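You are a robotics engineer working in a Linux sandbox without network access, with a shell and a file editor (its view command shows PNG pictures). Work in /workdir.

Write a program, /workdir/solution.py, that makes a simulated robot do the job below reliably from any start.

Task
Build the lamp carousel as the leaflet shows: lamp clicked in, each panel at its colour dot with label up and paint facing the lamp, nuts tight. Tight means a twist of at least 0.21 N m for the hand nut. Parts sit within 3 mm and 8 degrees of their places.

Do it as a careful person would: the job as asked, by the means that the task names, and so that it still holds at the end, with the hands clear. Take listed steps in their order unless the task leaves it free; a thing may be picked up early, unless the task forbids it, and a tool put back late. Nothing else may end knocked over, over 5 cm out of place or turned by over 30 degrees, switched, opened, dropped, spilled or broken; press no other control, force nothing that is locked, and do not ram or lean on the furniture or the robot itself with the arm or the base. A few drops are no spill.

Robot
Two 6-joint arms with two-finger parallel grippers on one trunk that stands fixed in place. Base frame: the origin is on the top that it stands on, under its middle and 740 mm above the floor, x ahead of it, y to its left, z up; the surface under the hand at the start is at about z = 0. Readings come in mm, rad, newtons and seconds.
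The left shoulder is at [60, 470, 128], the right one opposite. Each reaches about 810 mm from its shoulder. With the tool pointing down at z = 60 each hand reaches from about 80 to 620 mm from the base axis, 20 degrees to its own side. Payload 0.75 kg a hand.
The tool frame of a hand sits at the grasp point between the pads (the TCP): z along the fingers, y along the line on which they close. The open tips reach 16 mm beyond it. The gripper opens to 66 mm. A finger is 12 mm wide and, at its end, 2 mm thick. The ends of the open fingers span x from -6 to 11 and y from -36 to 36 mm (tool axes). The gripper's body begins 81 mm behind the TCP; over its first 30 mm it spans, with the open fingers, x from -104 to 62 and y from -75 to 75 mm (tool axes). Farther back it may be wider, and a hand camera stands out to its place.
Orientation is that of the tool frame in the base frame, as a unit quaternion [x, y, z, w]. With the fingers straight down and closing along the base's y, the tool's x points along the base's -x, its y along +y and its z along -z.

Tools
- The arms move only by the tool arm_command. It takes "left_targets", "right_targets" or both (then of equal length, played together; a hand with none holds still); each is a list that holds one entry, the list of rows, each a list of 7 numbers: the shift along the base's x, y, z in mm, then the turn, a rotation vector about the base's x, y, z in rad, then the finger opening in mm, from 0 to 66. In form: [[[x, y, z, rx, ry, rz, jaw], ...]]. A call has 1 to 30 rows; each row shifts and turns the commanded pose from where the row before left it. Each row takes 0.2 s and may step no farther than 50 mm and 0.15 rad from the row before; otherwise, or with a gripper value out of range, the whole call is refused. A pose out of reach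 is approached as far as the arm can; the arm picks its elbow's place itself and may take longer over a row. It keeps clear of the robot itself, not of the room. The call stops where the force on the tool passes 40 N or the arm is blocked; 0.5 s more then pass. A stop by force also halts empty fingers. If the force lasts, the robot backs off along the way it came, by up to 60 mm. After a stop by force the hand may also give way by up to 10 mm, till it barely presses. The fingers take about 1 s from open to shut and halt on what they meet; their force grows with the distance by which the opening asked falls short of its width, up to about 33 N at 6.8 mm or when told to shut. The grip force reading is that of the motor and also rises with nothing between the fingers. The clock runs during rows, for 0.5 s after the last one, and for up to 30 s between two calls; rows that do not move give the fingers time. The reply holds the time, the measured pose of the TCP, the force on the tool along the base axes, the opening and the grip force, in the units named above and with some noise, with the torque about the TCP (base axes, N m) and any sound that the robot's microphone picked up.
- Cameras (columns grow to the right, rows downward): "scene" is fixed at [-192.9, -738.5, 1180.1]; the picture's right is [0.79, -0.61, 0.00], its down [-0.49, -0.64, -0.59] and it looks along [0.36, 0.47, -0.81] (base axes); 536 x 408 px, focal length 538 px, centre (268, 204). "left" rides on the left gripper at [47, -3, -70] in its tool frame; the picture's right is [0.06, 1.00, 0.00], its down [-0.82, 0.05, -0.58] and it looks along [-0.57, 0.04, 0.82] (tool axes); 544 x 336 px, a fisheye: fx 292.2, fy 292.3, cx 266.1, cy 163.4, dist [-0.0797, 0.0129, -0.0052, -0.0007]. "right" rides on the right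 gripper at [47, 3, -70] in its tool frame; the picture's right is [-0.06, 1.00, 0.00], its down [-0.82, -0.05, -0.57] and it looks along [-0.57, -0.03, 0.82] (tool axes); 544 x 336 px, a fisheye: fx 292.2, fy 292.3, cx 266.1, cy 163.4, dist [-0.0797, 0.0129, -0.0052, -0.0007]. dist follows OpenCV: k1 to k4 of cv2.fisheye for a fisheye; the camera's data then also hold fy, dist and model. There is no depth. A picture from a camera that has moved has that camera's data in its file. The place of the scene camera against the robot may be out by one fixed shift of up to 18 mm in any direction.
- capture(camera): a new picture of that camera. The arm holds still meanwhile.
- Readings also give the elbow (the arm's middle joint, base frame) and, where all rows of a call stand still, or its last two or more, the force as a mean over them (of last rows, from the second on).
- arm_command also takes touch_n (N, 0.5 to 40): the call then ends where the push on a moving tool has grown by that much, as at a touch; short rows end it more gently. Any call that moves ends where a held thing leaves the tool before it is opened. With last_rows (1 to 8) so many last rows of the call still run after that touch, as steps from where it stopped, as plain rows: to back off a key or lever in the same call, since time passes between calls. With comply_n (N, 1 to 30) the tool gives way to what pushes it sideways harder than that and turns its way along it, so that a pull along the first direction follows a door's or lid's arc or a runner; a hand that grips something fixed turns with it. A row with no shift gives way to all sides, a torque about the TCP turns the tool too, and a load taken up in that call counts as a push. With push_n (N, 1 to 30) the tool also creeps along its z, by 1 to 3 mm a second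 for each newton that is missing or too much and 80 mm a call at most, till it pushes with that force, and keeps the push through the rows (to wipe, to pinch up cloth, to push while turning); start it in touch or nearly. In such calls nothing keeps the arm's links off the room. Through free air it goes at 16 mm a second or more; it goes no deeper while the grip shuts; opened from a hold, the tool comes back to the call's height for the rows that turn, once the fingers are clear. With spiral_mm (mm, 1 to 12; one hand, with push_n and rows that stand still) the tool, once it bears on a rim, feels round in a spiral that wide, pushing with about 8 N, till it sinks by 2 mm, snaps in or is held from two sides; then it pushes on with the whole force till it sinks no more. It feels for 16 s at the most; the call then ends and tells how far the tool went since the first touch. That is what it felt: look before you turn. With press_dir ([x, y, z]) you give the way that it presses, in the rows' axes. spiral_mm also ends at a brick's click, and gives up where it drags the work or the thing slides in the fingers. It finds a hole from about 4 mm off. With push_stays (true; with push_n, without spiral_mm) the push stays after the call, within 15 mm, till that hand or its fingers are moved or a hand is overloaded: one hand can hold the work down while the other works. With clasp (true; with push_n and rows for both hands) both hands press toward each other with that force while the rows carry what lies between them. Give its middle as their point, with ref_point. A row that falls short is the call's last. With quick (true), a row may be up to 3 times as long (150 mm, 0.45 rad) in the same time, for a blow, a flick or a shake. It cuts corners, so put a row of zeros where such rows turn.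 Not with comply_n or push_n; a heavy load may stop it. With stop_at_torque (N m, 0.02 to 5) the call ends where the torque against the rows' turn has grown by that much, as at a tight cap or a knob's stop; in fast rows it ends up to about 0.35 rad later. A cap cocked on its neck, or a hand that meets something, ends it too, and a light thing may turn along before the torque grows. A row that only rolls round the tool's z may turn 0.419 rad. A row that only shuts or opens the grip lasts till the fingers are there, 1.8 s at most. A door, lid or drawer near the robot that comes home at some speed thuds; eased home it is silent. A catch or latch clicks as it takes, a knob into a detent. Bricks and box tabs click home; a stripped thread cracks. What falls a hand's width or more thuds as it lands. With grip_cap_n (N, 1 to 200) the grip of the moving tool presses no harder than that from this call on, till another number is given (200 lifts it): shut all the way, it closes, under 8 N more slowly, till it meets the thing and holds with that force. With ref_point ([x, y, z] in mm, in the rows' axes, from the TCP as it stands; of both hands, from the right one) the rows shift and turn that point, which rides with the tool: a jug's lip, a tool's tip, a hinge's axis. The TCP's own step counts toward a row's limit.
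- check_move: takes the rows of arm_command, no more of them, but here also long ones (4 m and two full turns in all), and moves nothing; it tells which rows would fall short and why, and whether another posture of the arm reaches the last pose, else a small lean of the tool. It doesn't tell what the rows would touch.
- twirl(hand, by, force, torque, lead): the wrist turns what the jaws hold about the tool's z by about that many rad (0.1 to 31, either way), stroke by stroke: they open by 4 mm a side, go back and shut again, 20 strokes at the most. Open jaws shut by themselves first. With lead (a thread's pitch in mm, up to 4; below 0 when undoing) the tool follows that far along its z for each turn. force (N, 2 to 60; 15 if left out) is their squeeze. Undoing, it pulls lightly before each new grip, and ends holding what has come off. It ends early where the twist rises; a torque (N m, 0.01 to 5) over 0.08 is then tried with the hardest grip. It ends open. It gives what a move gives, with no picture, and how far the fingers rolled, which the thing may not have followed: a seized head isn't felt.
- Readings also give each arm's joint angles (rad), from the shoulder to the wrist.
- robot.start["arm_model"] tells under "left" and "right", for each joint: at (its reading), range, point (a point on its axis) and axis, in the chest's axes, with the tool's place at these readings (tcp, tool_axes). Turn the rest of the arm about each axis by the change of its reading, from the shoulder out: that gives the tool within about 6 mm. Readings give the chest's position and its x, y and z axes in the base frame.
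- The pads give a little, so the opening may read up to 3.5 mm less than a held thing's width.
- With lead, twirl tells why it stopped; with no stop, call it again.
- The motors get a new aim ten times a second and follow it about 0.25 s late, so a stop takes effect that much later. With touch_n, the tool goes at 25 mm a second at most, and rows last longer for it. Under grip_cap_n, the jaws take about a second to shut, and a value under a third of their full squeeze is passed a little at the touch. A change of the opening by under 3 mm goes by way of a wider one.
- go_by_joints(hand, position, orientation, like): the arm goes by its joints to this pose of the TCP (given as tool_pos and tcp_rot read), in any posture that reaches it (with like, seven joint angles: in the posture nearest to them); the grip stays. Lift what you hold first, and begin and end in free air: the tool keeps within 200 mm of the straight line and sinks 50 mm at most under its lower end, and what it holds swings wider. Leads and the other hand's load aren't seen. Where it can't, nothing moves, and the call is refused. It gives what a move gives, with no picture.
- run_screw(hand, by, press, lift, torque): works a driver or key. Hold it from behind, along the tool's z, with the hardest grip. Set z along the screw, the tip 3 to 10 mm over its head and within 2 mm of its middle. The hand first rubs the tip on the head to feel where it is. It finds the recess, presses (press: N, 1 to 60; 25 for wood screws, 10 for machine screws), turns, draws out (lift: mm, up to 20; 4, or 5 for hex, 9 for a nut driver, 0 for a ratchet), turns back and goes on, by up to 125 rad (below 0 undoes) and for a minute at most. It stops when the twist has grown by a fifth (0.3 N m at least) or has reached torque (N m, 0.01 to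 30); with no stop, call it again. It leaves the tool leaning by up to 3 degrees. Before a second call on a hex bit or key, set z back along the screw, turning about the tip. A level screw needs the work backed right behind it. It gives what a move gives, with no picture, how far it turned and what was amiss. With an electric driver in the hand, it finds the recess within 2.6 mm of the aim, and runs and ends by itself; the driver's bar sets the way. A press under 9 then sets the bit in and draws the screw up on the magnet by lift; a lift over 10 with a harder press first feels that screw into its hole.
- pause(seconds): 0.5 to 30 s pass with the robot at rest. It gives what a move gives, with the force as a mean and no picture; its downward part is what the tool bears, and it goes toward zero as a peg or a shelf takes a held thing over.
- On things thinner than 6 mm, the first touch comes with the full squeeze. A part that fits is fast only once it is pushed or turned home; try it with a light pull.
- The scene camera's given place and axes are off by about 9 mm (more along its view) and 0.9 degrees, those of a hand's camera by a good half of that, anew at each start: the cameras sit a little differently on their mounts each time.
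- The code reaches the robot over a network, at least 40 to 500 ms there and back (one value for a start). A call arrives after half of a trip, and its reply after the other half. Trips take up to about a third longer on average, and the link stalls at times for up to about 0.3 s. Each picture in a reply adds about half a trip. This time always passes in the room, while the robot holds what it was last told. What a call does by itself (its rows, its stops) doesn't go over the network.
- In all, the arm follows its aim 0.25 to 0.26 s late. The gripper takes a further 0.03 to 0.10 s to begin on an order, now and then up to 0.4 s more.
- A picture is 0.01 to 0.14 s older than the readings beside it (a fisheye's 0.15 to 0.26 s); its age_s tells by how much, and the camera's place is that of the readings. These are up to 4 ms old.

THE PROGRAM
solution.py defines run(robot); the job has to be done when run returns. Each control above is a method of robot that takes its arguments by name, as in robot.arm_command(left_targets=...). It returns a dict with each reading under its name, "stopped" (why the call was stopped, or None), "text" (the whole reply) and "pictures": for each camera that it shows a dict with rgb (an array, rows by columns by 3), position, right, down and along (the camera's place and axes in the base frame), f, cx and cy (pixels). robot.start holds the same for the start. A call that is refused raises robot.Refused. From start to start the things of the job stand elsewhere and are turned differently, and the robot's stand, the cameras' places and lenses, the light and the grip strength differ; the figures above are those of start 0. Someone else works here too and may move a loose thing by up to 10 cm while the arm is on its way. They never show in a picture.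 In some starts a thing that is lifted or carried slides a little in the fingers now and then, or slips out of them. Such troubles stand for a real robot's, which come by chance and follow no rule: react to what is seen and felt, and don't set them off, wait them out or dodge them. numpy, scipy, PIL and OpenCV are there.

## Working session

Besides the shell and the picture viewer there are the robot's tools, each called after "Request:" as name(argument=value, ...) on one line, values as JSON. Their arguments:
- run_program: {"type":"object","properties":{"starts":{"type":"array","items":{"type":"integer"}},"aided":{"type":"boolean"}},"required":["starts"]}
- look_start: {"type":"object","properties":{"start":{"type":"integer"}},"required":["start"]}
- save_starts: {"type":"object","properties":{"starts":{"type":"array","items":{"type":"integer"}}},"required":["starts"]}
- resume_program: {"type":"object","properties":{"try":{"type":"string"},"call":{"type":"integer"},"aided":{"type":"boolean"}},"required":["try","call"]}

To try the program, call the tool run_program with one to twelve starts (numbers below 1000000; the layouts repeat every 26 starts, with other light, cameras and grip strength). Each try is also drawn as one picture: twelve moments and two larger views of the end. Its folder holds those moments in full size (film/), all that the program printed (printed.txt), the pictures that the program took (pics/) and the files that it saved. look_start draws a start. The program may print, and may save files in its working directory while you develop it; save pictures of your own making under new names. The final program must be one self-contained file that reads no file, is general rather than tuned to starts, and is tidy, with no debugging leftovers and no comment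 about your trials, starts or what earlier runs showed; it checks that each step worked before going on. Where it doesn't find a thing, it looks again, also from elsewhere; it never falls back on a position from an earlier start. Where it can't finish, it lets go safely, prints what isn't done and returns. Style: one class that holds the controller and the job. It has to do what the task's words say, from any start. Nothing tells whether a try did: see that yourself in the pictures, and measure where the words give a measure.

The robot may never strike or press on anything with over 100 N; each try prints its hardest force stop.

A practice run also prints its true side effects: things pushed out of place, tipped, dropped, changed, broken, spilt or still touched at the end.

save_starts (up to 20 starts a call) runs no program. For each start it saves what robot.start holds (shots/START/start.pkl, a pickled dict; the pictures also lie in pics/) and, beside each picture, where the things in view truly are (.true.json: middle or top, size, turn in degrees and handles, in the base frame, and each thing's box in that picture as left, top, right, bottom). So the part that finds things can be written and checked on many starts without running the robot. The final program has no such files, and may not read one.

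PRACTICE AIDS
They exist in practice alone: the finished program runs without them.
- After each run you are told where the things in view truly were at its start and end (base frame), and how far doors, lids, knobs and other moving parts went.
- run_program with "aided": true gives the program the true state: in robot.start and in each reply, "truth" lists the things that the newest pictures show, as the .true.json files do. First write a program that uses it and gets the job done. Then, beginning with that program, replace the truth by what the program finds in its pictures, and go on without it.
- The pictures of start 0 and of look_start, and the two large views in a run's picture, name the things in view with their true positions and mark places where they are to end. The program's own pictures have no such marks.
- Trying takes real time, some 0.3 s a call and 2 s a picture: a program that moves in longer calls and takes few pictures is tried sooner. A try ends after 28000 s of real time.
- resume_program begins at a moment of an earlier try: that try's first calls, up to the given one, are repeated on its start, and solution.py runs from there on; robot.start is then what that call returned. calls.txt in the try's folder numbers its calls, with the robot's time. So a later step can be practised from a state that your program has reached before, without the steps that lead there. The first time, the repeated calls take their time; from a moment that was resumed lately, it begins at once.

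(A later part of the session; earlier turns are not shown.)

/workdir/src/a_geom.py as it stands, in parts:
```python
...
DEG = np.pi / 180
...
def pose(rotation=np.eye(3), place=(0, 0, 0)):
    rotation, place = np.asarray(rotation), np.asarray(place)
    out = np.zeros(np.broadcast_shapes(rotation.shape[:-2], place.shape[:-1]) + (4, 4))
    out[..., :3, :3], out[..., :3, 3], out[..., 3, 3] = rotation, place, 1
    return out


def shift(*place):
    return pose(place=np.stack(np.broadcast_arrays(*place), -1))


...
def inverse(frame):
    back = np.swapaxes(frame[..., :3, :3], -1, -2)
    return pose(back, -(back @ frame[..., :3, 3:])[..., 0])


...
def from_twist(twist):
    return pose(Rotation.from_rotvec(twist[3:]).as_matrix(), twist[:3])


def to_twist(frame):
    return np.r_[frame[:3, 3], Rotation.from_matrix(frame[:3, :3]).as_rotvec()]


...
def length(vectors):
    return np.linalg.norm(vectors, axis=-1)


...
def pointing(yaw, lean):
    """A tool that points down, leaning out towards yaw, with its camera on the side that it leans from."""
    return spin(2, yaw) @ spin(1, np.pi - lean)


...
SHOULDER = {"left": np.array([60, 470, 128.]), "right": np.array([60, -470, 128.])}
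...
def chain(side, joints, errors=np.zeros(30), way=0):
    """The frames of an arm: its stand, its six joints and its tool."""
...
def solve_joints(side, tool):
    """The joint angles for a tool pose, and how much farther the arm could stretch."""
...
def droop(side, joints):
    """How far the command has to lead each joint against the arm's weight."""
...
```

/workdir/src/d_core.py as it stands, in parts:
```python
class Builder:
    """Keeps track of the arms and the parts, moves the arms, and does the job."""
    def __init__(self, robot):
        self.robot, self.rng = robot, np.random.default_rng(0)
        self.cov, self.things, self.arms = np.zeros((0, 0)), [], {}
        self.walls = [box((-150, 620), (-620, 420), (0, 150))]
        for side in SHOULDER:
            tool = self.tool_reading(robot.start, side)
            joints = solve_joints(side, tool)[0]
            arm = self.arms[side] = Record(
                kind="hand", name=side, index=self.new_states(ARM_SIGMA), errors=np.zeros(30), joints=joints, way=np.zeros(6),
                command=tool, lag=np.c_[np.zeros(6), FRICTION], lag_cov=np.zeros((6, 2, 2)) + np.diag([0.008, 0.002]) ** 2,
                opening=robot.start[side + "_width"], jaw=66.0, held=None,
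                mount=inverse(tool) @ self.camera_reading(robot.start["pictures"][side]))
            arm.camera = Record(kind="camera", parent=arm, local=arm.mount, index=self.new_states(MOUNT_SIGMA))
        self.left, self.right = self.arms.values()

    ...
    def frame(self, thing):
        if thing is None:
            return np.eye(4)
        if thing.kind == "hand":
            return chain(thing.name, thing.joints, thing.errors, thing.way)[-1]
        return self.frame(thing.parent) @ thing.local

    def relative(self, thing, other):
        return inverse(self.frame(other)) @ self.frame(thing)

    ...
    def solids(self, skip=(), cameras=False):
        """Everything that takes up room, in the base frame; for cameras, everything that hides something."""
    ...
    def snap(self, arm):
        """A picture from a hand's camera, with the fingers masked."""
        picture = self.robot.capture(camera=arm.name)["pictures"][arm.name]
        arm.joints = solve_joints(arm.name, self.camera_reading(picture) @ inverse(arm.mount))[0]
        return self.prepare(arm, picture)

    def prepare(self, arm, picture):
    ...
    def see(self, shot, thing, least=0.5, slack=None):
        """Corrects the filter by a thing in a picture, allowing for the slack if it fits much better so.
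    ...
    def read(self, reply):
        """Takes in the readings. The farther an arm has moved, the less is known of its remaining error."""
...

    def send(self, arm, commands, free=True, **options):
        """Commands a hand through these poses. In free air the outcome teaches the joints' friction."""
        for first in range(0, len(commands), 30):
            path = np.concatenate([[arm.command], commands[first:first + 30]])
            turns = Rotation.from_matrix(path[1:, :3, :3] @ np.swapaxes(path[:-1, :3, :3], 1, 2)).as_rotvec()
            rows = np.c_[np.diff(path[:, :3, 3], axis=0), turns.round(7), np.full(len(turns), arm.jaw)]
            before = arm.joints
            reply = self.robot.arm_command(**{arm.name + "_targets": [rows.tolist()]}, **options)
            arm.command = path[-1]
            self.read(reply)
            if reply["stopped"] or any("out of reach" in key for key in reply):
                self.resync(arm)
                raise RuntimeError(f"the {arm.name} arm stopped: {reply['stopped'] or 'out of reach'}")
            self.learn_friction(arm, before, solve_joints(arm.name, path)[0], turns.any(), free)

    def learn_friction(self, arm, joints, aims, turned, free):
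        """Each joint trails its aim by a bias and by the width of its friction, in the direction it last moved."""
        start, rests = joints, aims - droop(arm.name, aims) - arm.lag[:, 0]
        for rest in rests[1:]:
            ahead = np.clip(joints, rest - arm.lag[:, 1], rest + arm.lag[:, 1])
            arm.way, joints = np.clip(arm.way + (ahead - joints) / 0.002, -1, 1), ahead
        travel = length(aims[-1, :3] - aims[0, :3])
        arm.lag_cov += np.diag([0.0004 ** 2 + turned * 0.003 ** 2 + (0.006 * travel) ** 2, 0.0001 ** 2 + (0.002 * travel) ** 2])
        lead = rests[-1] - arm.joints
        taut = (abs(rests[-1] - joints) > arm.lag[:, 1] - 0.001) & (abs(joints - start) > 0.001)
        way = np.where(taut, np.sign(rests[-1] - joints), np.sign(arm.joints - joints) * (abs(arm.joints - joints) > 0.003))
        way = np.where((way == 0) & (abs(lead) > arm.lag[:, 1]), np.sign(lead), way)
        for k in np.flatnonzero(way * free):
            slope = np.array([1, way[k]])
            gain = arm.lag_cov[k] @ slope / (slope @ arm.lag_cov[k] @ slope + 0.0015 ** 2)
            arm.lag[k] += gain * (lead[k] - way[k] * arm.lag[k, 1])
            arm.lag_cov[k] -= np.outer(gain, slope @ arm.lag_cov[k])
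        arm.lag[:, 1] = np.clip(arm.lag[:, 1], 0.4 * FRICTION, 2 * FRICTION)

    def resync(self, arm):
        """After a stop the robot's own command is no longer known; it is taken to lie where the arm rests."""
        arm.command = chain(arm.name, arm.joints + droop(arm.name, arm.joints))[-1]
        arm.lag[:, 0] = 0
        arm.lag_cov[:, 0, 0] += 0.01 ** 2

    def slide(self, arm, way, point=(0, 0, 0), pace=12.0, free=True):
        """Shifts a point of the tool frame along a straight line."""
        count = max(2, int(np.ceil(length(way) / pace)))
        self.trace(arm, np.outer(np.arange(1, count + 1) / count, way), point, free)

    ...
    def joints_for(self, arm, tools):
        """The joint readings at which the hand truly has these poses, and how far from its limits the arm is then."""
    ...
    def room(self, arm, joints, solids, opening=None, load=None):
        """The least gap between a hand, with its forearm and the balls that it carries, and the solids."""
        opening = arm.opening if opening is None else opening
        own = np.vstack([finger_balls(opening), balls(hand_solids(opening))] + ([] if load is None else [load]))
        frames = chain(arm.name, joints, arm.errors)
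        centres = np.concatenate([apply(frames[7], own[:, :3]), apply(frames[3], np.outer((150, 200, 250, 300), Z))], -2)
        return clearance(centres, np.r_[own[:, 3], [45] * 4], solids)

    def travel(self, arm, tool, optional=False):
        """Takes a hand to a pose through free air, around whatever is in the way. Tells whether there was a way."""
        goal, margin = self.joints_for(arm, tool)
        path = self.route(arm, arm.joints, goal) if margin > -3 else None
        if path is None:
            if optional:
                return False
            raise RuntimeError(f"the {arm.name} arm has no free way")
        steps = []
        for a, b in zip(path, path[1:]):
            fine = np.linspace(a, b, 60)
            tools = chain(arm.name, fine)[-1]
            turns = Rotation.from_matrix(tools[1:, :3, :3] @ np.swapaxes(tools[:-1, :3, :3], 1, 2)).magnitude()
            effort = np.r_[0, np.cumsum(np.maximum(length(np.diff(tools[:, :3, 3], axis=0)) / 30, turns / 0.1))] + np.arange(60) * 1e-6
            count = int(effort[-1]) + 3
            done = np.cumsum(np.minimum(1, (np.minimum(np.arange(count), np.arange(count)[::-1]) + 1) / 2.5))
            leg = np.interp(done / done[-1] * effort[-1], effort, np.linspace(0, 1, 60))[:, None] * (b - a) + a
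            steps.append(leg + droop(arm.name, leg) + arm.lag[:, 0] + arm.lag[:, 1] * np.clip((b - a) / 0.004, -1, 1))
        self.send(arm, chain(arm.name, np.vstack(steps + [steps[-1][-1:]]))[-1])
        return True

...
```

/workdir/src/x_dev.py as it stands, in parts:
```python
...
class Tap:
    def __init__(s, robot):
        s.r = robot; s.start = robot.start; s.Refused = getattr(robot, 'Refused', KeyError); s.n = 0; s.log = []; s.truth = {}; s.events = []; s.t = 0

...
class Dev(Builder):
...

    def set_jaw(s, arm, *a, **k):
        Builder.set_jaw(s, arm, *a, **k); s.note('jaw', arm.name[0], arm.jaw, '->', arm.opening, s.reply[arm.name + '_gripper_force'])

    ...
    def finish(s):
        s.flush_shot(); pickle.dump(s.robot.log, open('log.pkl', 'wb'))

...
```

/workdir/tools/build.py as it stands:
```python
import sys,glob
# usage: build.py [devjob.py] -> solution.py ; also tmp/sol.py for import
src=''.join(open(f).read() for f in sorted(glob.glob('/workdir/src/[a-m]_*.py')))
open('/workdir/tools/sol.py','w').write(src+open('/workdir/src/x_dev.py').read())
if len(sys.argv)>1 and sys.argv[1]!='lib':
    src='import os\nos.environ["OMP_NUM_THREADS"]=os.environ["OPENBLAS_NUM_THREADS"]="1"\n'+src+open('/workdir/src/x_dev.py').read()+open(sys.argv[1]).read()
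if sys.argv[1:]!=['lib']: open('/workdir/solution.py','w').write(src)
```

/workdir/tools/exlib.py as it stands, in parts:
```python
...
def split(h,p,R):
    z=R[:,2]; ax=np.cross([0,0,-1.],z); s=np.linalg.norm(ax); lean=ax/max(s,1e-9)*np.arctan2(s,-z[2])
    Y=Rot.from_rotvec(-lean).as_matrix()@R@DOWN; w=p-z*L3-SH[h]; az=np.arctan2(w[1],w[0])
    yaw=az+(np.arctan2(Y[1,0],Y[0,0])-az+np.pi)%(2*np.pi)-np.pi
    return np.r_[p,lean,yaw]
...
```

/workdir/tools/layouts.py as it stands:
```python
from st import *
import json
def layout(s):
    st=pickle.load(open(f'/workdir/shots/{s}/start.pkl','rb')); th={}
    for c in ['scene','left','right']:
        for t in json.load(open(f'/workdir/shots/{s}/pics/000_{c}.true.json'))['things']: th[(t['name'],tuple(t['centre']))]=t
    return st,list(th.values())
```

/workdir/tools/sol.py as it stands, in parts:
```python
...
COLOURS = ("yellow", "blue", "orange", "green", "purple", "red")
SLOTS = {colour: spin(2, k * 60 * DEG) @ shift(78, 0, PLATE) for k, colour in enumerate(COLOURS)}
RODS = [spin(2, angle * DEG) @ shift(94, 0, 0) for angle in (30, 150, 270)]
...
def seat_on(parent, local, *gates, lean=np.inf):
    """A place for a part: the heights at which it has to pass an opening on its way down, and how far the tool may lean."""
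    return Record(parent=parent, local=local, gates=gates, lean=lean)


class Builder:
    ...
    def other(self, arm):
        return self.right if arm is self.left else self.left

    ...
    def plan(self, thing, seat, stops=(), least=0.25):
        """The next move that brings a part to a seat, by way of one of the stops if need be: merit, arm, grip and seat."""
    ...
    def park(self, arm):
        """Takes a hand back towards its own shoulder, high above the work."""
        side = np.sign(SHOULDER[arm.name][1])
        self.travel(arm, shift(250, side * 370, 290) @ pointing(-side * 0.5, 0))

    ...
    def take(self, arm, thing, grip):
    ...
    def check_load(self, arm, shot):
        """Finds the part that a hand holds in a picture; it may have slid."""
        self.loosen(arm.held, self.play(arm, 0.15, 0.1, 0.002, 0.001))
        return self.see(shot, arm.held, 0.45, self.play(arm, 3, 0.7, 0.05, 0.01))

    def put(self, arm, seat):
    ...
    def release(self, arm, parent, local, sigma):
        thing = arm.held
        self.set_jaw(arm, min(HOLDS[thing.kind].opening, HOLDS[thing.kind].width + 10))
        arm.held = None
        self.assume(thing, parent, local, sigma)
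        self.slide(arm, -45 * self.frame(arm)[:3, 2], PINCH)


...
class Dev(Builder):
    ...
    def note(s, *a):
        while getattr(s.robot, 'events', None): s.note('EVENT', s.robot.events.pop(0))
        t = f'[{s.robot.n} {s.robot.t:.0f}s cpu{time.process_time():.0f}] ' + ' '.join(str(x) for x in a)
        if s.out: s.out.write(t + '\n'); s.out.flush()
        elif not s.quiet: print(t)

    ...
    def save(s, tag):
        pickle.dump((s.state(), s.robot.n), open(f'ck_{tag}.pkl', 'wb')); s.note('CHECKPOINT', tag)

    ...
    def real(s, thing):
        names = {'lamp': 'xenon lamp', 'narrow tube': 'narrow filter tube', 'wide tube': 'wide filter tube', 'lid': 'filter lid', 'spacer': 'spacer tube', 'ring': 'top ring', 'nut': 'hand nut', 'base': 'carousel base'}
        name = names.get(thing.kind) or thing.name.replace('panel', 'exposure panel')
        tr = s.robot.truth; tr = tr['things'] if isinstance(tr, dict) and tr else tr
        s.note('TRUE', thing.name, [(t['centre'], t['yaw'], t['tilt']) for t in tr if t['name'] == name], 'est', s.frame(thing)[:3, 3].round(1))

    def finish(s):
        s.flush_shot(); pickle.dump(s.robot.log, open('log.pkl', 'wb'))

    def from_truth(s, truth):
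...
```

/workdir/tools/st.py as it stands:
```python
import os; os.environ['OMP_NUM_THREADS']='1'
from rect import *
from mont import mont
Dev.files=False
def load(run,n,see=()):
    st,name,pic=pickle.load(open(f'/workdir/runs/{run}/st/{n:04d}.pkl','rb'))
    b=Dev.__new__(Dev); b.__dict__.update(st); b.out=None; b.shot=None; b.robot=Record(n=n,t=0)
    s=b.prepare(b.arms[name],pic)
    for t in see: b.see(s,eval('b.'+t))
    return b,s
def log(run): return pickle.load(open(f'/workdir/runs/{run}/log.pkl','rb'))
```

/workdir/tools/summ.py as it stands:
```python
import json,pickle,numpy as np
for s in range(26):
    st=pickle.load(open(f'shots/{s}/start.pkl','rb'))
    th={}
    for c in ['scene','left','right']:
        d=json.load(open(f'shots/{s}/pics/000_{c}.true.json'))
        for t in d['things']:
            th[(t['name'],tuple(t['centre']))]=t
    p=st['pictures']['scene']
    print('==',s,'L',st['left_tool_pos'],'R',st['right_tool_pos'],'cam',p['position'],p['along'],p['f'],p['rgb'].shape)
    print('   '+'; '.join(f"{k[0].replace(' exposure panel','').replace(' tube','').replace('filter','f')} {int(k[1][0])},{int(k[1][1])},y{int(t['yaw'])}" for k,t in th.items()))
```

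View /workdir/start0/pics/000_scene.png

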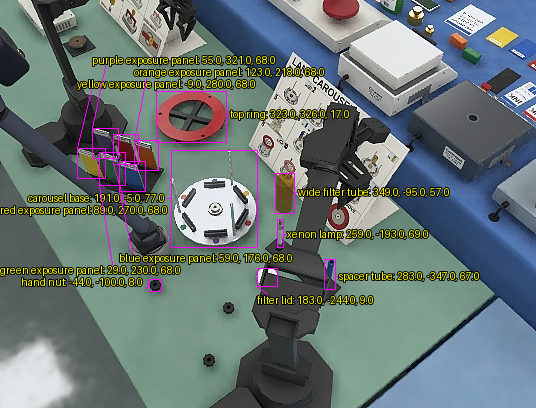

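```bash
cd /workdir && python3 - <<'E'
import re
p='src/d_core.py'; s=open(p).read()
old=s[s.index('    def send(self'):s.index('    def learn_friction')]
new='''    def send(self, arm, commands, free=True, **options):
        """Commands a hand through these poses. In free air the outcome teaches the joints' friction."""
        rows = []
        for command in commands:
            last = rows[-1] if rows else arm.command
            twist = to_twist(inverse(last) @ command)
            count = 1 + int(max(length(twist[:3]) / 48, length(twist[3:]) / 0.145))
            rows += [last @ from_twist(twist * (k + 1) / count) for k in range(count)]
        for first in range(0, len(rows), 30):
            path = np.concatenate([[arm.command], rows[first:first + 30]])
            turns = Rotation.from_matrix(path[1:, :3, :3] @ np.swapaxes(path[:-1, :3, :3], 1, 2)).as_rotvec().round(7)
            steps = np.c_[np.diff(path[:, :3, 3], axis=0), turns, np.full(len(turns), arm.jaw)]
            before, arm.command = arm.joints, path[-1]
            self.read(self.robot.arm_command(**{arm.name + "_targets": [steps.tolist()]}, **options))
            if self.reply["stopped"] or any("out of reach" in key for key in self.reply):
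                self.lose_command(arm)
                raise RuntimeError(f"the {arm.name} arm stopped: {self.reply['stopped'] or 'out of reach'}")
            self.learn_friction(arm, before, solve_joints(arm.name, path)[0], turns.any(), free)

'''
s=s.replace(old,new)
old=s[s.index('    def resync(self'):s.index('    def slide(self')]
new='''    def lose_command(self, arm):
        """After a stop the robot's own command is no longer known; it is taken to lie where the arm rests."""
        arm.command, arm.in_step = chain(arm.name, arm.joints + droop(arm.name, arm.joints))[-1], False
        arm.lag[:, 0] = 0
        arm.lag_cov[:, 0, 0] += 0.01 ** 2

    def regain_command(self, arm):
        """Gives the robot its command as a whole pose, so that it is known again. The hand has to be in free air."""
        try:
            self.read(self.robot.go_by_joints(hand=arm.name, position=arm.command[:3, 3].tolist(),
                                              orientation=Rotation.from_matrix(arm.command[:3, :3]).as_quat().tolist()))
        except self.robot.Refused:
            return
        self.lose_command(arm)
        arm.command, arm.in_step = arm.command, not self.reply["stopped"]

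'''
new=new.replace('''        self.lose_command(arm)
        arm.command, arm.in_step = arm.command, not self.reply["stopped"]
''','''        arm.in_step, arm.lag[:, 0] = not self.reply["stopped"], 0
''')
s=s.replace(old,new)
s=s.replace('''        goal, margin = self.joints_for(arm, tool)
        path =''','''        if not arm.in_step and self.room(arm, arm.joints, self.solids((arm,))) > 15:
            self.regain_command(arm)
        goal, margin = self.joints_for(arm, tool)
        path =''')
s=s.replace("command=tool, lag=","command=tool, in_step=False, lag=")
s=s.replace("self.solids((arm,))) > 15:","self.solids((arm, arm.held))) > 15:")
open(p,'w').write(s)
p='src/x_dev.py'; s=open(p).read()
s=s.replace('''    def set_jaw(s, arm''','''    def learn_friction(s, arm, joints, aims, turned, free):
        s.robot.fr.append((s.robot.n, arm.name, joints, aims, arm.joints, free, arm.in_step, arm.held.kind if arm.held else None, arm.lag.copy()))
        Builder.learn_friction(s, arm, joints, aims, turned, free)

    def set_jaw(s, arm''')
s=s.replace("s.events = []; s.t = 0","s.events = []; s.t = 0; s.fr = []")
s=s.replace("pickle.dump(s.robot.log, open('log.pkl', 'wb'))","pickle.dump(s.robot.log, open('log.pkl', 'wb')); pickle.dump(s.robot.fr, open('fr.pkl', 'wb'))")
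open(p,'w').write(s)
E
cat tmp/job.py | tail -22; cat tmp/feas.py; cat tools/rect.py tools/mont.py; grep -n "go_by_joints" -r tools/exlib.py | head -3; du -sh runs; df -h /workdir | tail -1
```

```text
        local = b.put(arm, st)
        b.note('seated', to_twist(inverse(local) @ b.relative(thing, b.base)) * np.repeat([1, 1 / DEG], 3))
        b.release(arm, b.base, local, (0.6, 0.6, 1, 0.01, 0.02, 0.01))
        thing.rise = st.gates[0]
        s = b.snap(b.other(arm)); b.see(s, b.base); b.see(s, thing)
        b.note('left', to_twist(inverse(local) @ b.relative(thing, b.base)) * np.repeat([1, 1 / DEG], 3)); b.real(thing)
        b.save(thing.name.split()[0] + str(b.robot.n))
        if st is seat: return

def run(robot):
    b = Dev.resume(robot, '015_start10/ck_blue.pkl'); L, R = b.left, b.right
    try:
        B = b.base
        free = {c: seat_on(B, SLOTS[c], 16) for c in COLOURS if c != 'blue'}
        for c in ('red', 'yellow', 'green', 'purple', 'orange'):
            seat = free.pop(c); carry(b, b.panels[c], seat, list(free.values()))
        rods = sorted([seat_on(B, r @ shift(0, 0, 16), 137) for r in RODS], key=lambda r: b.plan(b.spacers[0], r).merit)
        for k in range(3): carry(b, b.spacers[k], rods[k], rods[k + 1:])
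        carry(b, b.ring, seat_on(B, shift(0, 0, 138), 15))
    except Exception:
        b.note(traceback.format_exc()); print(traceback.format_exc()[-150:])
    b.finish()
import sys; sys.path.insert(0,'tools')
from layouts import *
Dev.quiet=True
def lean(g): return round(np.arcsin(-g[2,0])/DEG)
for s in range(int(sys.argv[1]),26,2):
    st,tr=layout(s); b=Dev(Record(start=st))
    try: b.from_truth(tr)
    except KeyError as e: print(s,'missing',e); continue
    t0=time.time(); out=[]
    def do(thing,seat,stops=()):
        o=thing.name[:3]+':'
        for k in range(3):
            m=b.plan(thing,seat,stops); g=HOLDS[thing.kind]; o+=f"{m.arm.name[0].upper()}{round(np.arccos(-m.grip[2,2]+-1e-9)/DEG)}({m.merit:.2f})"
            thing.parent,thing.local,thing.rise=m.seat.parent,m.seat.local,m.seat.gates[0]
            if m.seat is seat: break
        out.append(o)
    B=b.base
    do(b.lamp,seat_on(B,shift(0,0,16),14)); do(b.narrow,seat_on(B,shift(0,0,16),126)); do(b.wide,seat_on(B,shift(0,0,16),126)); do(b.lid,seat_on(B,shift(0,0,123),19))
    free={c:seat_on(B,SLOTS[c],16) for c in COLOURS}
    for step in (('blue','yellow','red'),('orange','green','purple')):
        for c in sorted(step,key=lambda c:b.plan(b.panels[c],free[c]).merit): seat=free.pop(c); do(b.panels[c],seat,list(free.values()))
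    rods=sorted([seat_on(B,r@shift(0,0,16),137) for r in RODS],key=lambda r:b.plan(b.spacers[0],r).merit)
    for k in range(3): do(b.spacers[k],rods[k],rods[k+1:])
    do(b.ring,seat_on(B,shift(0,0,138),15))
    for r in RODS:
        n=b.add('nut',shift(150,-200,0),np.ones(6)); n.rise=0
        do(n,seat_on(B,r@shift(0,0,146),7,lean=6*DEG),[seat_on(B,s_@shift(7,0,128),0) for s_ in SLOTS.values()])
    print(s,f'{time.time()-t0:.0f}s',' '.join(out),flush=True)
from sol import *
def rect(b,shot,thing,origin,u,v,ur,vr,sc=6,grid=5,gamma=1.0):
    us=np.arange(ur[0],ur[1],1/sc); vs=np.arange(vr[1],vr[0],-1/sc); U,V=np.meshgrid(us,vs)
    P=np.array(origin)+U[...,None]*u+V[...,None]*v
    uv=project(shot.lens,apply(b.relative(thing,shot.arm.camera),P.reshape(-1,3))).reshape(U.shape+(2,)).astype('f')
    im=cv2.remap(shot.lens['rgb'][:,:,::-1].copy(),uv,None,cv2.INTER_CUBIC); im=(255*(im/255)**gamma).astype(np.uint8); o=im.copy()
    for a in range(int(np.ceil(ur[0]/grid))*grid,int(ur[1])+1,grid):
        x=int((a-ur[0])*sc); cv2.line(o,(x,0),(x,len(vs)),(0,255,255) if a%(2*grid)==0 else (255,255,0),1)
    for a in range(int(np.ceil(vr[0]/grid))*grid,int(vr[1])+1,grid):
        y=int((vr[1]-a)*sc); cv2.line(o,(0,y),(len(us),y),(0,255,255) if a%(2*grid)==0 else (255,255,0),1)
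    im=cv2.addWeighted(im,0.8,o,0.2,0)
    for a in range(int(np.ceil(vr[0]/grid/2))*grid*2,int(vr[1])+1,2*grid): cv2.putText(im,str(a),(0,int((vr[1]-a)*sc)+4),0,0.4,(0,0,255),1)
    for a in range(int(np.ceil(ur[0]/grid/2))*grid*2,int(ur[1])+1,2*grid): cv2.putText(im,str(a),(int((a-ur[0])*sc)-6,10),0,0.4,(0,0,255),1)
    return im
def side(b,shot,thing,ur,vr,**k):
    eye=b.relative(shot.arm.camera,thing)[:3,3]; u=unit(np.cross(Z,eye))
    return rect(b,shot,thing,[0,0,0],u,Z,ur,vr,**k)
def hcat(ims):
    h=max(i.shape[0] for i in ims); return np.hstack([np.pad(i,((0,h-i.shape[0]),(0,4),(0,0))) for i in ims])
def vcat(ims):
    w=max(i.shape[1] for i in ims); return np.vstack([np.pad(i,((0,4),(0,w-i.shape[1]),(0,0))) for i in ims])
import sys,cv2,numpy as np
def mont(files,out,cols=3,scale=1.0,rot=False,labels=None):
    ims=[cv2.imread(f) if isinstance(f,str) else f for f in files]
    if rot: ims=[cv2.rotate(i,cv2.ROTATE_180) for i in ims]
    ims=[cv2.resize(i,None,fx=scale,fy=scale,interpolation=cv2.INTER_CUBIC if scale>1 else cv2.INTER_AREA) for i in ims]
    h=max(i.shape[0] for i in ims); w=max(i.shape[1] for i in ims)
    rows=(len(ims)+cols-1)//cols
    M=np.zeros((rows*h,cols*w,3),np.uint8)
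    for k,i in enumerate(ims):
        r,c=divmod(k,cols); M[r*h:r*h+i.shape[0],c*w:c*w+i.shape[1]]=i
        lab=labels[k] if labels else (files[k][-28:] if isinstance(files[k],str) else str(k))
        cv2.putText(M,lab,(c*w+4,r*h+14),cv2.FONT_HERSHEY_SIMPLEX,0.45,(0,0,0),3)
        cv2.putText(M,lab,(c*w+4,r*h+14),cv2.FONT_HERSHEY_SIMPLEX,0.45,(0,255,255),1)
    cv2.imwrite(out,M)
if __name__=='__main__':
    out=sys.argv[1]; cols=int(sys.argv[2]); scale=float(sys.argv[3]); rot=sys.argv[4]=='1'
    mont(sys.argv[5:],out,cols,scale,rot)
494M	runs
/dev/vda        252G  2.0G   80G   3% /
```

```bash
cd /workdir && python3 tools/summ.py | cut -c1-260 | head -60; ls shots/10 shots/10/pics; python3 -c "
import json;d=json.load(open('shots/10/pics/000_scene.true.json'));print(d.keys());[print(t) for t in d['things'][:20]]" | cut -c1-260
```

```text
== 0 L [394.4, 471.1, 201.6] R [289.2, -303.1, 334.6] cam [-192.9 -738.5 1180.1] [ 0.3612  0.4673 -0.807 ] 538.4 (408, 536, 3)
   carousel base 191,-5,y-92; red 89,270,y-57; yellow -9,280,y-57; blue 59,176,y-57; orange 123,218,y-57; green 29,230,y-57; purple 55,321,y-57; narrow f 191,-347,y87; wide f 349,-95,y-73; f lid 183,-244,y173; spacer 267,-244,y-81; spacer 275,-296,y-81; spacer
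== 1 L [287.5, -5.6, 214.7] R [256.2, -331.3, 349.0] cam [ -268.8 -1398.7  1035.3] [ 0.4195  0.7341 -0.534 ] 560.5 (408, 536, 3)
   carousel base 290,-11,y-91; red 229,256,y-129; yellow 208,352,y-129; blue 131,255,y-129; orange 190,207,y-129; green 173,301,y-129; purple 268,304,y-129; narrow f 263,-201,y-64; wide f 251,-349,y-101; f lid 487,-387,y-151; spacer 351,-251,y-88; spacer 353,-
== 2 L [287.4, -1.5, 213.9] R [359.5, -391.3, 305.7] cam [ -11.3 -493.4  889.9] [ 0.3129  0.4576 -0.8322] 349.8 (408, 536, 3)
   carousel base 249,-23,y-90; red 201,270,y-88; yellow 123,330,y-88; blue 127,206,y-88; orange 203,208,y-88; green 129,268,y-88; purple 199,332,y-88; narrow f 336,-173,y106; wide f 407,-88,y-145; f lid 279,-283,y179; spacer 425,-251,y-80; spacer 434,-303,y-80
== 3 L [395.3, 467.9, 251.6] R [339.4, -364.2, 258.9] cam [-142.2 1161.1  500.8] [ 0.389  -0.8666 -0.3127] 560.5 (408, 536, 3)
   carousel base 270,-21,y-91; red 227,266,y-100; yellow 163,340,y-100; orange 216,205,y-100; green 156,279,y-100; purple 237,327,y-100; narrow f 423,-118,y-43; wide f 306,-277,y88; f lid 225,-426,y-52; spacer 388,-235,y-92; spacer 387,-287,y-92; spacer 385,-3
== 4 L [349.8, 41.8, 214.7] R [285.3, -306.3, 331.7] cam [-210.4 1051.7  898.3] [ 0.3383 -0.7563 -0.5599] 539.1 (408, 536, 3)
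   carousel base 284,-12,y-87; red 300,245,y-85; yellow 219,300,y-85; blue 230,176,y-85; orange 305,183,y-85; green 228,238,y-85; purple 295,306,y-85; narrow f 503,-396,y52; wide f 19,-104,y-175; f lid 264,-417,y-137; spacer 343,-226,y-96; spacer 338,-278,y-96
== 5 L [395.9, 469.3, 258.6] R [371.1, -318.0, 264.9] cam [-261.7 1100.9  887.8] [ 0.3607 -0.7528 -0.5506] 560.5 (408, 536, 3)
   carousel base 267,-5,y-90; red 216,214,y-111; yellow 167,299,y-111; blue 123,184,y-111; orange 194,156,y-111; green 149,240,y-111; purple 238,272,y-111; narrow f 281,-237,y-72; wide f 38,-105,y124; f lid 441,-241,y1; spacer 361,-256,y-90; spacer 361,-308,y-
== 6 L [287.3, 14.9, 215.7] R [269.7, -230.2, 319.0] cam [ -83.3 -752.6  479.1] [ 0.4825  0.7776 -0.4032] 445.4 (408, 536, 3)
   carousel base 237,39,y-2; red 168,277,y-80; yellow 83,326,y-80; blue 104,203,y-80; orange 179,216,y-80; green 97,265,y-80; purple 158,338,y-80; narrow f 395,-88,y103; wide f 225,-281,y172; f lid 397,-224,y74; spacer 301,-186,y-88; spacer 302,-238,y-88; spac
== 7 L [286.8, 17.4, 216.2] R [352.2, -345.2, 277.0] cam [-73.3  11.  629.9] [ 0.5467  0.0693 -0.8345] 209.4 (408, 536, 3)
   carousel base 210,-27,y-92; red 200,256,y-104; yellow 142,335,y-104; blue 112,215,y-104; orange 185,196,y-104; green 131,274,y-104; purple 216,316,y-104; narrow f 221,-192,y15; wide f 413,-41,y135; f lid 462,-350,y148; spacer 370,-229,y-90; spacer 370,-281,
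== 8 L [349.0, 44.9, 215.6] R [390.8, -359.7, 218.4] cam [ -423.3 -1198.3  1235.6] [ 0.4363  0.6289 -0.6436] 560.5 (408, 536, 3)
   carousel base 261,-25,y0; red 267,302,y-71; yellow 175,336,y-71; blue 215,219,y-71; orange 287,243,y-71; green 199,279,y-71; purple 247,361,y-71; narrow f 452,55,y78; wide f 55,-111,y53; f lid 442,-104,y51; spacer 365,-272,y-104; spacer 353,-322,y-104; spac
== 9 L [395.2, 471.8, 234.4] R [309.3, -477.4, 241.2] cam [-83.7 594.1 797.5] [ 0.4406 -0.5716 -0.6922] 438.9 (408, 536, 3)
   carousel base 254,-12,y-88; red 189,237,y-106; yellow 133,318,y-106; blue 99,198,y-106; orange 172,178,y-106; green 120,257,y-106; purple 206,297,y-106; narrow f 409,115,y67; wide f 375,-427,y-77; f lid 86,-262,y36; spacer 398,-241,y-64; spacer 420,-288,y-6
== 10 L [287.3, 2.0, 214.5] R [422.4, -346.1, 217.5] cam [  25.  -676.5  774.6] [ 0.3335  0.6028 -0.7249] 375.0 (408, 536, 3)
   carousel base 285,0,y-90; red 210,282,y-68; yellow 116,311,y-68; blue 162,196,y-68; orange 233,225,y-68; green 143,255,y-68; purple 186,339,y-68; narrow f 458,-107,y-32; wide f 278,-231,y157; f lid 297,-370,y-53; spacer 423,-257,y-111; spacer 404,-306,y-111
== 11 L [350.2, 35.4, 214.4] R [294.8, -297.1, 345.0] cam [-241.9  776.5  491.5] [ 0.4668 -0.7911 -0.3952] 428.0 (408, 536, 3)
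   carousel base 215,34,y-90; red 226,272,y-96; yellow 157,342,y-96; blue 144,218,y-96; orange 220,210,y-96; green 154,280,y-96; purple 232,334,y-96; narrow f 410,-396,y149; wide f 65,-229,y-25; f lid 301,-424,y19; spacer 285,-190,y-75; spacer 299,-240,y-75; s
== 12 L [287.7, 6.0, 215.1] R [379.9, -439.7, 299.3] cam [-278.2 1103.4 1253.5] [ 0.3956 -0.6398 -0.6589] 560.5 (408, 536, 3)
   carousel base 285,0,y-90; red 266,246,y-98; yellow 200,319,y-98; blue 182,196,y-98; orange 257,185,y-98; green 195,257,y-98; purple 275,307,y-98; narrow f 194,-384,y154; wide f 428,-340,y-15; f lid 447,-57,y132; spacer 335,-210,y-82; spacer 342,-261,y-82; s
== 13 L [324.0, 139.4, 215.9] R [317.6, -154.3, 216.4] cam [ -228.4 -1138.1  1319.6] [ 0.3533  0.6161 -0.704 ] 560.5 (408, 536, 3)
   carousel base 284,42,y-88; red 199,315,y-65; yellow 104,339,y-65; blue 157,227,y-65; orange 225,259,y-65; green 134,285,y-65; purple 172,371,y-65; narrow f 273,-315,y42; wide f 446,-17,y-163; f lid 318,-388,y-50; spacer 434,-170,y-104; spacer 421,-220,y-104
== 14 L [287.5, -7.0, 214.9] R [331.4, -399.3, 256.1] cam [ -273.3 -1141.9   575.1] [ 0.5001  0.7769 -0.3825] 560.5 (408, 536, 3)
   carousel base 287,-61,y-86; red 213,221,y-60; yellow 116,237,y-60; blue 178,130,y-60; orange 244,167,y-60; green 150,185,y-60; purple 182,275,y-60; narrow f 258,-503,y-62; wide f 470,-444,y-123; f lid 179,-299,y-10; spacer 387,-271,y-86; spacer 391,-323,y-8
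== 15 L [394.6, 470.4, 202.2] R [283.2, -309.0, 343.4] cam [  -36.5 -1297.6   404.3] [ 0.3906  0.898  -0.2026] 560.5 (408, 536, 3)
   carousel base 346,-65,y172; red 295,198,y-96; yellow 226,267,y-96; blue 213,144,y-96; orange 289,136,y-96; green 224,205,y-96; purple 301,259,y-96; narrow f 221,-449,y-77; wide f 248,-379,y96; f lid 444,-342,y32; spacer 335,-332,y-76; spacer 347,-382,y-76; 
== 16 L [287.5, -3.9, 214.7] R [343.0, -368.7, 309.0] cam [ -393.1 -1329.4  1197.8] [ 0.431   0.6799 -0.5933] 560.5 (408, 536, 3)
   carousel base 322,-15,y-83; red 271,290,y-91; yellow 197,354,y-91; blue 194,230,y-91; orange 270,228,y-91; green 199,292,y-91; purple 273,352,y-91; narrow f 161,-5,y-157; wide f 61,-286,y-83; f lid 390,-418,y85; spacer 370,-229,y-90; spacer 370,-281,y-90; s
== 17 L [350.7, 30.8, 214.3] R [351.2, -356.3, 295.0] cam [ -48.1 -432.  1067.7] [ 0.3229  0.3233 -0.8895] 412.0 (408, 536, 3)
   carousel base 304,-8,y-91; red 265,242,y-68; yellow 171,271,y-68; blue 217,156,y-68; orange 288,184,y-68; green 198,215,y-68; purple 241,299,y-68; narrow f 147,-71,y73; wide f 31,-197,y-42; f lid 165,-222,y-63; spacer 387,-236,y-93; spacer 384,-288,y-93; sp
== 18 L [288.1, -4.8, 214.5] R [322.7, -321.3, 312.3] cam [ -424.2 -1343.   1135.4] [ 0.4576  0.6928 -0.5574] 560.5 (408, 536, 3)
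   carousel base 281,-7,y-87; red 275,272,y-101; yellow 212,348,y-101; blue 189,226,y-101; orange 263,211,y-101; green 204,286,y-101; purple 287,333,y-101; narrow f 259,-168,y-73; wide f 140,-353,y-88; f lid 442,-331,y-163; spacer 348,-234,y-84; spacer 353,-28
== 19 L [287.6, -0.8, 214.6] R [373.6, -351.0, 292.3] cam [ -472.8 -2053.4   977.1] [ 0.3903  0.8455 -0.3644] 560.5 (408, 536, 3)
   carousel base 268,-12,y-94; red 218,250,y-90; yellow 142,312,y-90; blue 141,188,y-90; orange 217,188,y-90; green 146,250,y-90; purple 218,312,y-90; narrow f 484,-446,y37; wide f 95,-324,y179; f lid 331,-194,y-64; spacer 428,-240,y-91; spacer 427,-292,y-91; 
== 20 L [350.9, 32.7, 215.0] R [324.0, -314.9, 269.2] cam [-597.8 1296.1  769.2] [ 0.5332 -0.758  -0.3756] 560.5 (408, 536, 3)
   carousel base 322,-19,y-86; red 287,283,y-80; yellow 202,331,y-80; blue 223,209,y-80; orange 298,222,y-80; green 216,271,y-80; purple 277,344,y-80; narrow f -6,-270,y-57; wide f 267,-292,y-151; f lid 133,-74,y30; spacer 398,-260,y-101; spacer 388,-311,y-101
== 21 L [287.3, 3.7, 214.4] R [385.7, -379.2, 261.0] cam [ 65.  840.2 427.2] [ 0.3188 -0.8801 -0.3519] 480.6 (408, 536, 3)
   carousel base 285,0,y-90; red 253,253,y-82; yellow 170,305,y-82; blue 186,182,y-82; orange 261,192,y-82; green 182,244,y-82; purple 245,315,y-82; narrow f 439,-84,y126; wide f 232,-297,y166; f lid 361,-439,y81; spacer 387,-244,y-70; spacer 405,-293,y-70; sp
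== 22 L [395.1, 469.8, 202.8] R [394.4, -469.6, 202.2] cam [-619.8 1180.7 1102.9] [ 0.4942 -0.6783 -0.5437] 560.5 (408, 536, 3)
   carousel base 263,-20,y88; red 174,292,y-58; yellow 77,305,y-58; blue 142,199,y-58; orange 207,240,y-58; green 113,254,y-58; narrow f 385,-186,y-101; wide f 183,-403,y68; f lid 395,-339,y175; spacer 294,-274,y-90; spacer 294,-326,y-90; spacer 294,-378,y-90;
== 23 L [287.3, 6.0, 214.6] R [315.9, -274.5, 299.8] cam [ -494.2 -1045.2  1133.4] [ 0.533   0.5754 -0.6203] 560.5 (408, 536, 3)
   carousel base 249,-20,y-86; red 236,273,y-95; yellow 166,341,y-95; blue 155,218,y-95; orange 231,211,y-95; green 165,279,y-95; purple 242,334,y-95; narrow f 444,-347,y150; wide f 453,-97,y65; f lid 86,-190,y-109; spacer 368,-236,y-86; spacer 372,-288,y-86; 
== 24 L [395.5, 468.8, 250.7] R [275.0, -417.3, 258.4] cam [-6.000e-01  6.092e+02  7.860e+02] [ 0.3897 -0.6555 -0.6468] 495.4 (408, 536, 3)
   carousel base 285,-100,y-90; red 276,156,y-100; yellow 212,230,y-100; blue 191,108,y-100; orange 266,95,y-100; green 205,168,y-100; purple 287,217,y-100; narrow f 231,-534,y9; wide f 445,-229,y-79; f lid 444,-339,y-18; spacer 332,-340,y-87; spacer 335,-392,
== 25 L [341.2, 90.4, 247.7] R [308.2, -170.9, 241.9] cam [ -367.9 -1422.8   819.6] [ 0.4408  0.7927 -0.421 ] 560.5 (408, 536, 3)
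   carousel base 308,32,y90; red 229,298,y-73; yellow 138,336,y-73; blue 174,217,y-73; orange 247,239,y-73; green 160,278,y-73; purple 211,358,y-73; narrow f 83,60,y116; wide f 171,-191,y-90; f lid 384,-132,y-130; spacer 268,-186,y-84; spacer 274,-238,y-84; sp
shots/10:
pics
start.pkl

shots/10/pics:
000_left.json
000_left.png
000_left.true.json
000_right.json
000_right.png
000_right.true.json
000_scene.json
000_scene.png
000_scene.true.json
dict_keys(['time_s', 'things'])
{'name': 'carousel base', 'centre': [285.0, 0.0, 77.0], 'size': [216.0, 216.0, 153.0], 'yaw': -90.0, 'tilt': 0, 'foot_top_z': [0.0, 153.0], 'box': [183, 142, 263, 224]}
{'name': 'red exposure panel', 'centre': [210.0, 282.0, 68.0], 'size': [50.0, 3.0, 120.0], 'yaw': -68.0, 'tilt': 2, 'foot_top_z': [8.0, 128.0], 'box': [152, 120, 171, 154]}
{'name': 'yellow exposure panel', 'centre': [116.0, 311.0, 68.0], 'size': [50.0, 3.0, 120.0], 'yaw': -68.0, 'tilt': 2, 'foot_top_z': [8.0, 128.0], 'box': [117, 124, 138, 159]}
{'name': 'blue exposure panel', 'centre': [162.0, 196.0, 68.0], 'size': [50.0, 3.0, 120.0], 'yaw': -68.0, 'tilt': 2, 'foot_top_z': [8.0, 128.0], 'box': [144, 140, 166, 176]}
{'name': 'orange exposure panel', 'centre': [233.0, 225.0, 68.0], 'size': [50.0, 3.0, 120.0], 'yaw': -68.0, 'tilt': 2, 'foot_top_z': [8.0, 128.0], 'box': [166, 127, 185, 162]}
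{'name': 'green exposure panel', 'centre': [143.0, 255.0, 68.0], 'size': [50.0, 3.0, 120.0], 'yaw': -68.0, 'tilt': 2, 'foot_top_z': [8.0, 128.0], 'box': [133, 130, 152, 167]}
{'name': 'purple exposure panel', 'centre': [186.0, 339.0, 68.0], 'size': [50.0, 3.0, 120.0], 'yaw': -68.0, 'tilt': 2, 'foot_top_z': [8.0, 128.0], 'box': [138, 112, 158, 147]}
{'name': 'narrow filter tube', 'centre': [458.0, -107.0, 57.0], 'size': [30.0, 30.0, 114.0], 'yaw': -32.0, 'tilt': 0, 'foot_top_z': [0.0, 114.0]}
{'name': 'wide filter tube', 'centre': [278.0, -231.0, 57.0], 'size': [47.0, 47.0, 114.0], 'yaw': 157.0, 'tilt': 0, 'foot_top_z': [0.0, 114.0]}
{'name': 'filter lid', 'centre': [297.0, -370.0, 9.0], 'size': [50.0, 50.0, 17.0], 'yaw': -53.0, 'tilt': 0, 'foot_top_z': [0.0, 17.0], 'box': [295, 297, 318, 320]}
{'name': 'spacer tube', 'centre': [423.0, -257.0, 67.0], 'size': [14.0, 14.0, 122.0], 'yaw': -111.0, 'tilt': 0, 'foot_top_z': [6.0, 128.0], 'box': [320, 214, 332, 252]}
{'name': 'spacer tube', 'centre': [404.0, -306.0, 67.0], 'size': [14.0, 14.0, 122.0], 'yaw': -111.0, 'tilt': 0, 'foot_top_z': [6.0, 128.0], 'box': [326, 232, 339, 269]}
{'name': 'spacer tube', 'centre': [386.0, -354.0, 67.0], 'size': [14.0, 14.0, 122.0], 'yaw': -111.0, 'tilt': 0, 'foot_top_z': [6.0, 128.0], 'box': [332, 251, 347, 289]}
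{'name': 'top ring', 'centre': [435.0, 285.0, 17.0], 'size': [208.0, 208.0, 6.0], 'yaw': -89.0, 'tilt': 0, 'foot_top_z': [14.0, 20.0], 'box': [199, 113, 262, 152]}
{'name': 'xenon lamp', 'centre': [441.0, -208.0, 69.0], 'size': [14.0, 14.0, 126.0], 'yaw': -111.0, 'tilt': 0, 'foot_top_z': [6.0, 132.0], 'box': [316, 203, 326, 232]}
{'name': 'hand nut', 'centre': [257.0, -155.0, 8.0], 'size': [28.0, 28.0, 16.0], 'yaw': -57.0, 'tilt': 0, 'foot_top_z': [0.0, 16.0]}
```

```bash
cd /workdir && cat > tmp/common.py <<'E'

def carry(b, thing, seat, stops=()):
    for k in range(3):
        m = b.plan(thing, seat, stops); arm = m.arm; st = m.seat
        b.note('=== ', thing.name, arm.name, 'merit', m.merit, 'lean', np.arccos(-m.grip[2, 2] - 1e-9) / DEG, 'final' if st is seat else 'relay')
        b.park(b.other(arm))
        b.take(arm, thing, m.grip)
        b.check_load(arm, b.snap(arm))
        local = b.put(arm, st)
        b.note('seated', to_twist(inverse(local) @ b.relative(thing, b.base)) * np.repeat([1, 1 / DEG], 3))
        if thing.kind == 'nut' and st is seat:
            for j in range(3):
                r = b.robot.twirl(hand=arm.name, by=31, force=15, torque=0.28, lead=1.25)
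                b.read(r); b.note('TWIRL', [l for l in r['text'].split('\n') if not l.startswith(('left_', 'right_', 'chest'))], r[arm.name + '_tool_pos'], r[arm.name + '_width'])
                b.snap(b.other(arm))
                if r['stopped']: break
            b.lose_command(arm)
        b.release(arm, b.base, local, (0.6, 0.6, 1, 0.01, 0.02, 0.01))
        thing.rise = st.gates[0]
        s = b.snap(b.other(arm)); b.see(s, b.base); b.see(s, thing)
        b.note('left', to_twist(inverse(local) @ b.relative(thing, b.base)) * np.repeat([1, 1 / DEG], 3)); b.real(thing)
        b.save(thing.name.split()[0] + str(b.robot.n))
        if st is seat: return


def prologue(b, robot):
    b.from_truth(robot.start['truth'])
    for arm in b.arms.values(): b.see(b.prepare(arm, robot.start['pictures'][arm.name]), b.base)
    for arm in b.arms.values():
        t = b.frame(arm); b.travel(arm, shift(t[0, 3] - 10, t[1, 3] + np.sign(SHOULDER[arm.name][1]) * 60, max(t[2, 3], 290)) @ pose(t[:3, :3])) if arm is b.left and t[1, 3] < 200 else None
        b.park(arm)
    for arm in b.arms.values():
        side = np.sign(SHOULDER[arm.name][1])
        for x, y, yaw, lean in ((230, 430, 90, -10), (120, 300, 20, -5), (300, 180, 70, 0), (330, 260, 150, -10))[:3 if side > 0 else 4]:
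            b.travel(arm, shift(x, side * y, 330) @ pointing(-side * yaw * DEG, lean * DEG)); b.see(b.snap(arm), b.base)
        b.park(arm)

E
{ cat tmp/common.py; cat <<'E'
def run(robot):
    b = Dev(robot); L, R = b.left, b.right
    try:
        prologue(b, robot); B = b.base
        if round(b.frame(B)[0, 3]) > 275:
            free = {c: seat_on(B, SLOTS[c], 16) for c in COLOURS}
            for step in (('blue', 'yellow', 'red'), ('orange', 'green', 'purple')):
                for c in sorted(step, key=lambda c: b.plan(b.panels[c], free[c]).merit): seat = free.pop(c); carry(b, b.panels[c], seat, list(free.values()))
        else:
            rods = sorted([seat_on(B, r @ shift(0, 0, 16), 137) for r in RODS], key=lambda r: b.plan(b.spacers[0], r).merit)
            for k in range(3): carry(b, b.spacers[k], rods[k], rods[k + 1:])
            carry(b, b.ring, seat_on(B, shift(0, 0, 138), 15))
            b.note('nuts', len(b.nuts))
            seats = [seat_on(B, r @ shift(0, 0, 150), 3, lean=6 * DEG) for r in RODS]
            for n in b.nuts:
                seat = max(seats, key=lambda s: b.plan(n, s).merit); seats = [s for s in seats if s is not seat]
                carry(b, n, seat, [seat_on(B, s_ @ shift(7, 0, 128), 0) for s_ in SLOTS.values()])
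    except Exception:
        b.note(traceback.format_exc()); print(traceback.format_exc()[-150:])
    b.finish()
E
} > tmp/job.py; python3 tools/build.py tmp/job.py; python3 - <<'E'
import sys; sys.path.insert(0,'/workdir/tools')
from layouts import *
for s in range(26):
    import json
    th={}
    for c in ['scene','left','right']:
        for t in json.load(open(f'/workdir/shots/{s}/pics/000_{c}.true.json'))['things']: th[(t['name'],tuple(t['centre']))]=t
    print(s,len(th),[k[1][:2] for k in th if 'nut' in k[0]], [k[1][:2] for k in th if 'base' in k[0]])
E
```

```text
0 16 [(-44.0, -100.0)] [(191.0, -5.0)]
1 16 [(80.0, -122.0)] [(290.0, -11.0)]
2 16 [(163.0, -186.0)] [(249.0, -23.0)]
3 16 [(103.0, -131.0), (66.0, -242.0)] [(270.0, -21.0)]
4 16 [(251.0, -166.0)] [(284.0, -12.0)]
5 16 [(120.0, -131.0)] [(267.0, -5.0)]
6 16 [(159.0, -114.0)] [(237.0, 39.0)]
7 16 [(293.0, -255.0)] [(210.0, -27.0)]
8 16 [(126.0, -199.0)] [(261.0, -25.0)]
9 16 [(233.0, -197.0)] [(254.0, -12.0)]
10 16 [(257.0, -155.0)] [(285.0, 0.0)]
11 16 [(167.0, -172.0)] [(215.0, 34.0)]
12 16 [(201.0, -196.0)] [(285.0, 0.0)]
13 16 [(82.0, -77.0)] [(284.0, 42.0)]
14 16 [(102.0, -166.0)] [(287.0, -61.0)]
15 16 [(258.0, -234.0)] [(346.0, -65.0)]
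16 16 [(157.0, -129.0)] [(322.0, -15.0)]
17 16 [(280.0, -193.0)] [(304.0, -8.0)]
18 16 [(94.0, -187.0)] [(281.0, -7.0)]
19 16 [(260.0, -181.0)] [(268.0, -12.0)]
20 16 [(207.0, -188.0)] [(322.0, -19.0)]
21 16 [(86.0, -54.0)] [(285.0, 0.0)]
22 16 [(206.0, -226.0), (-21.0, -327.0)] [(263.0, -20.0)]
23 16 [(226.0, -177.0)] [(249.0, -20.0)]
24 16 [(116.0, -246.0)] [(285.0, -100.0)]
25 16 [(163.0, -43.0)] [(308.0, 32.0)]
```

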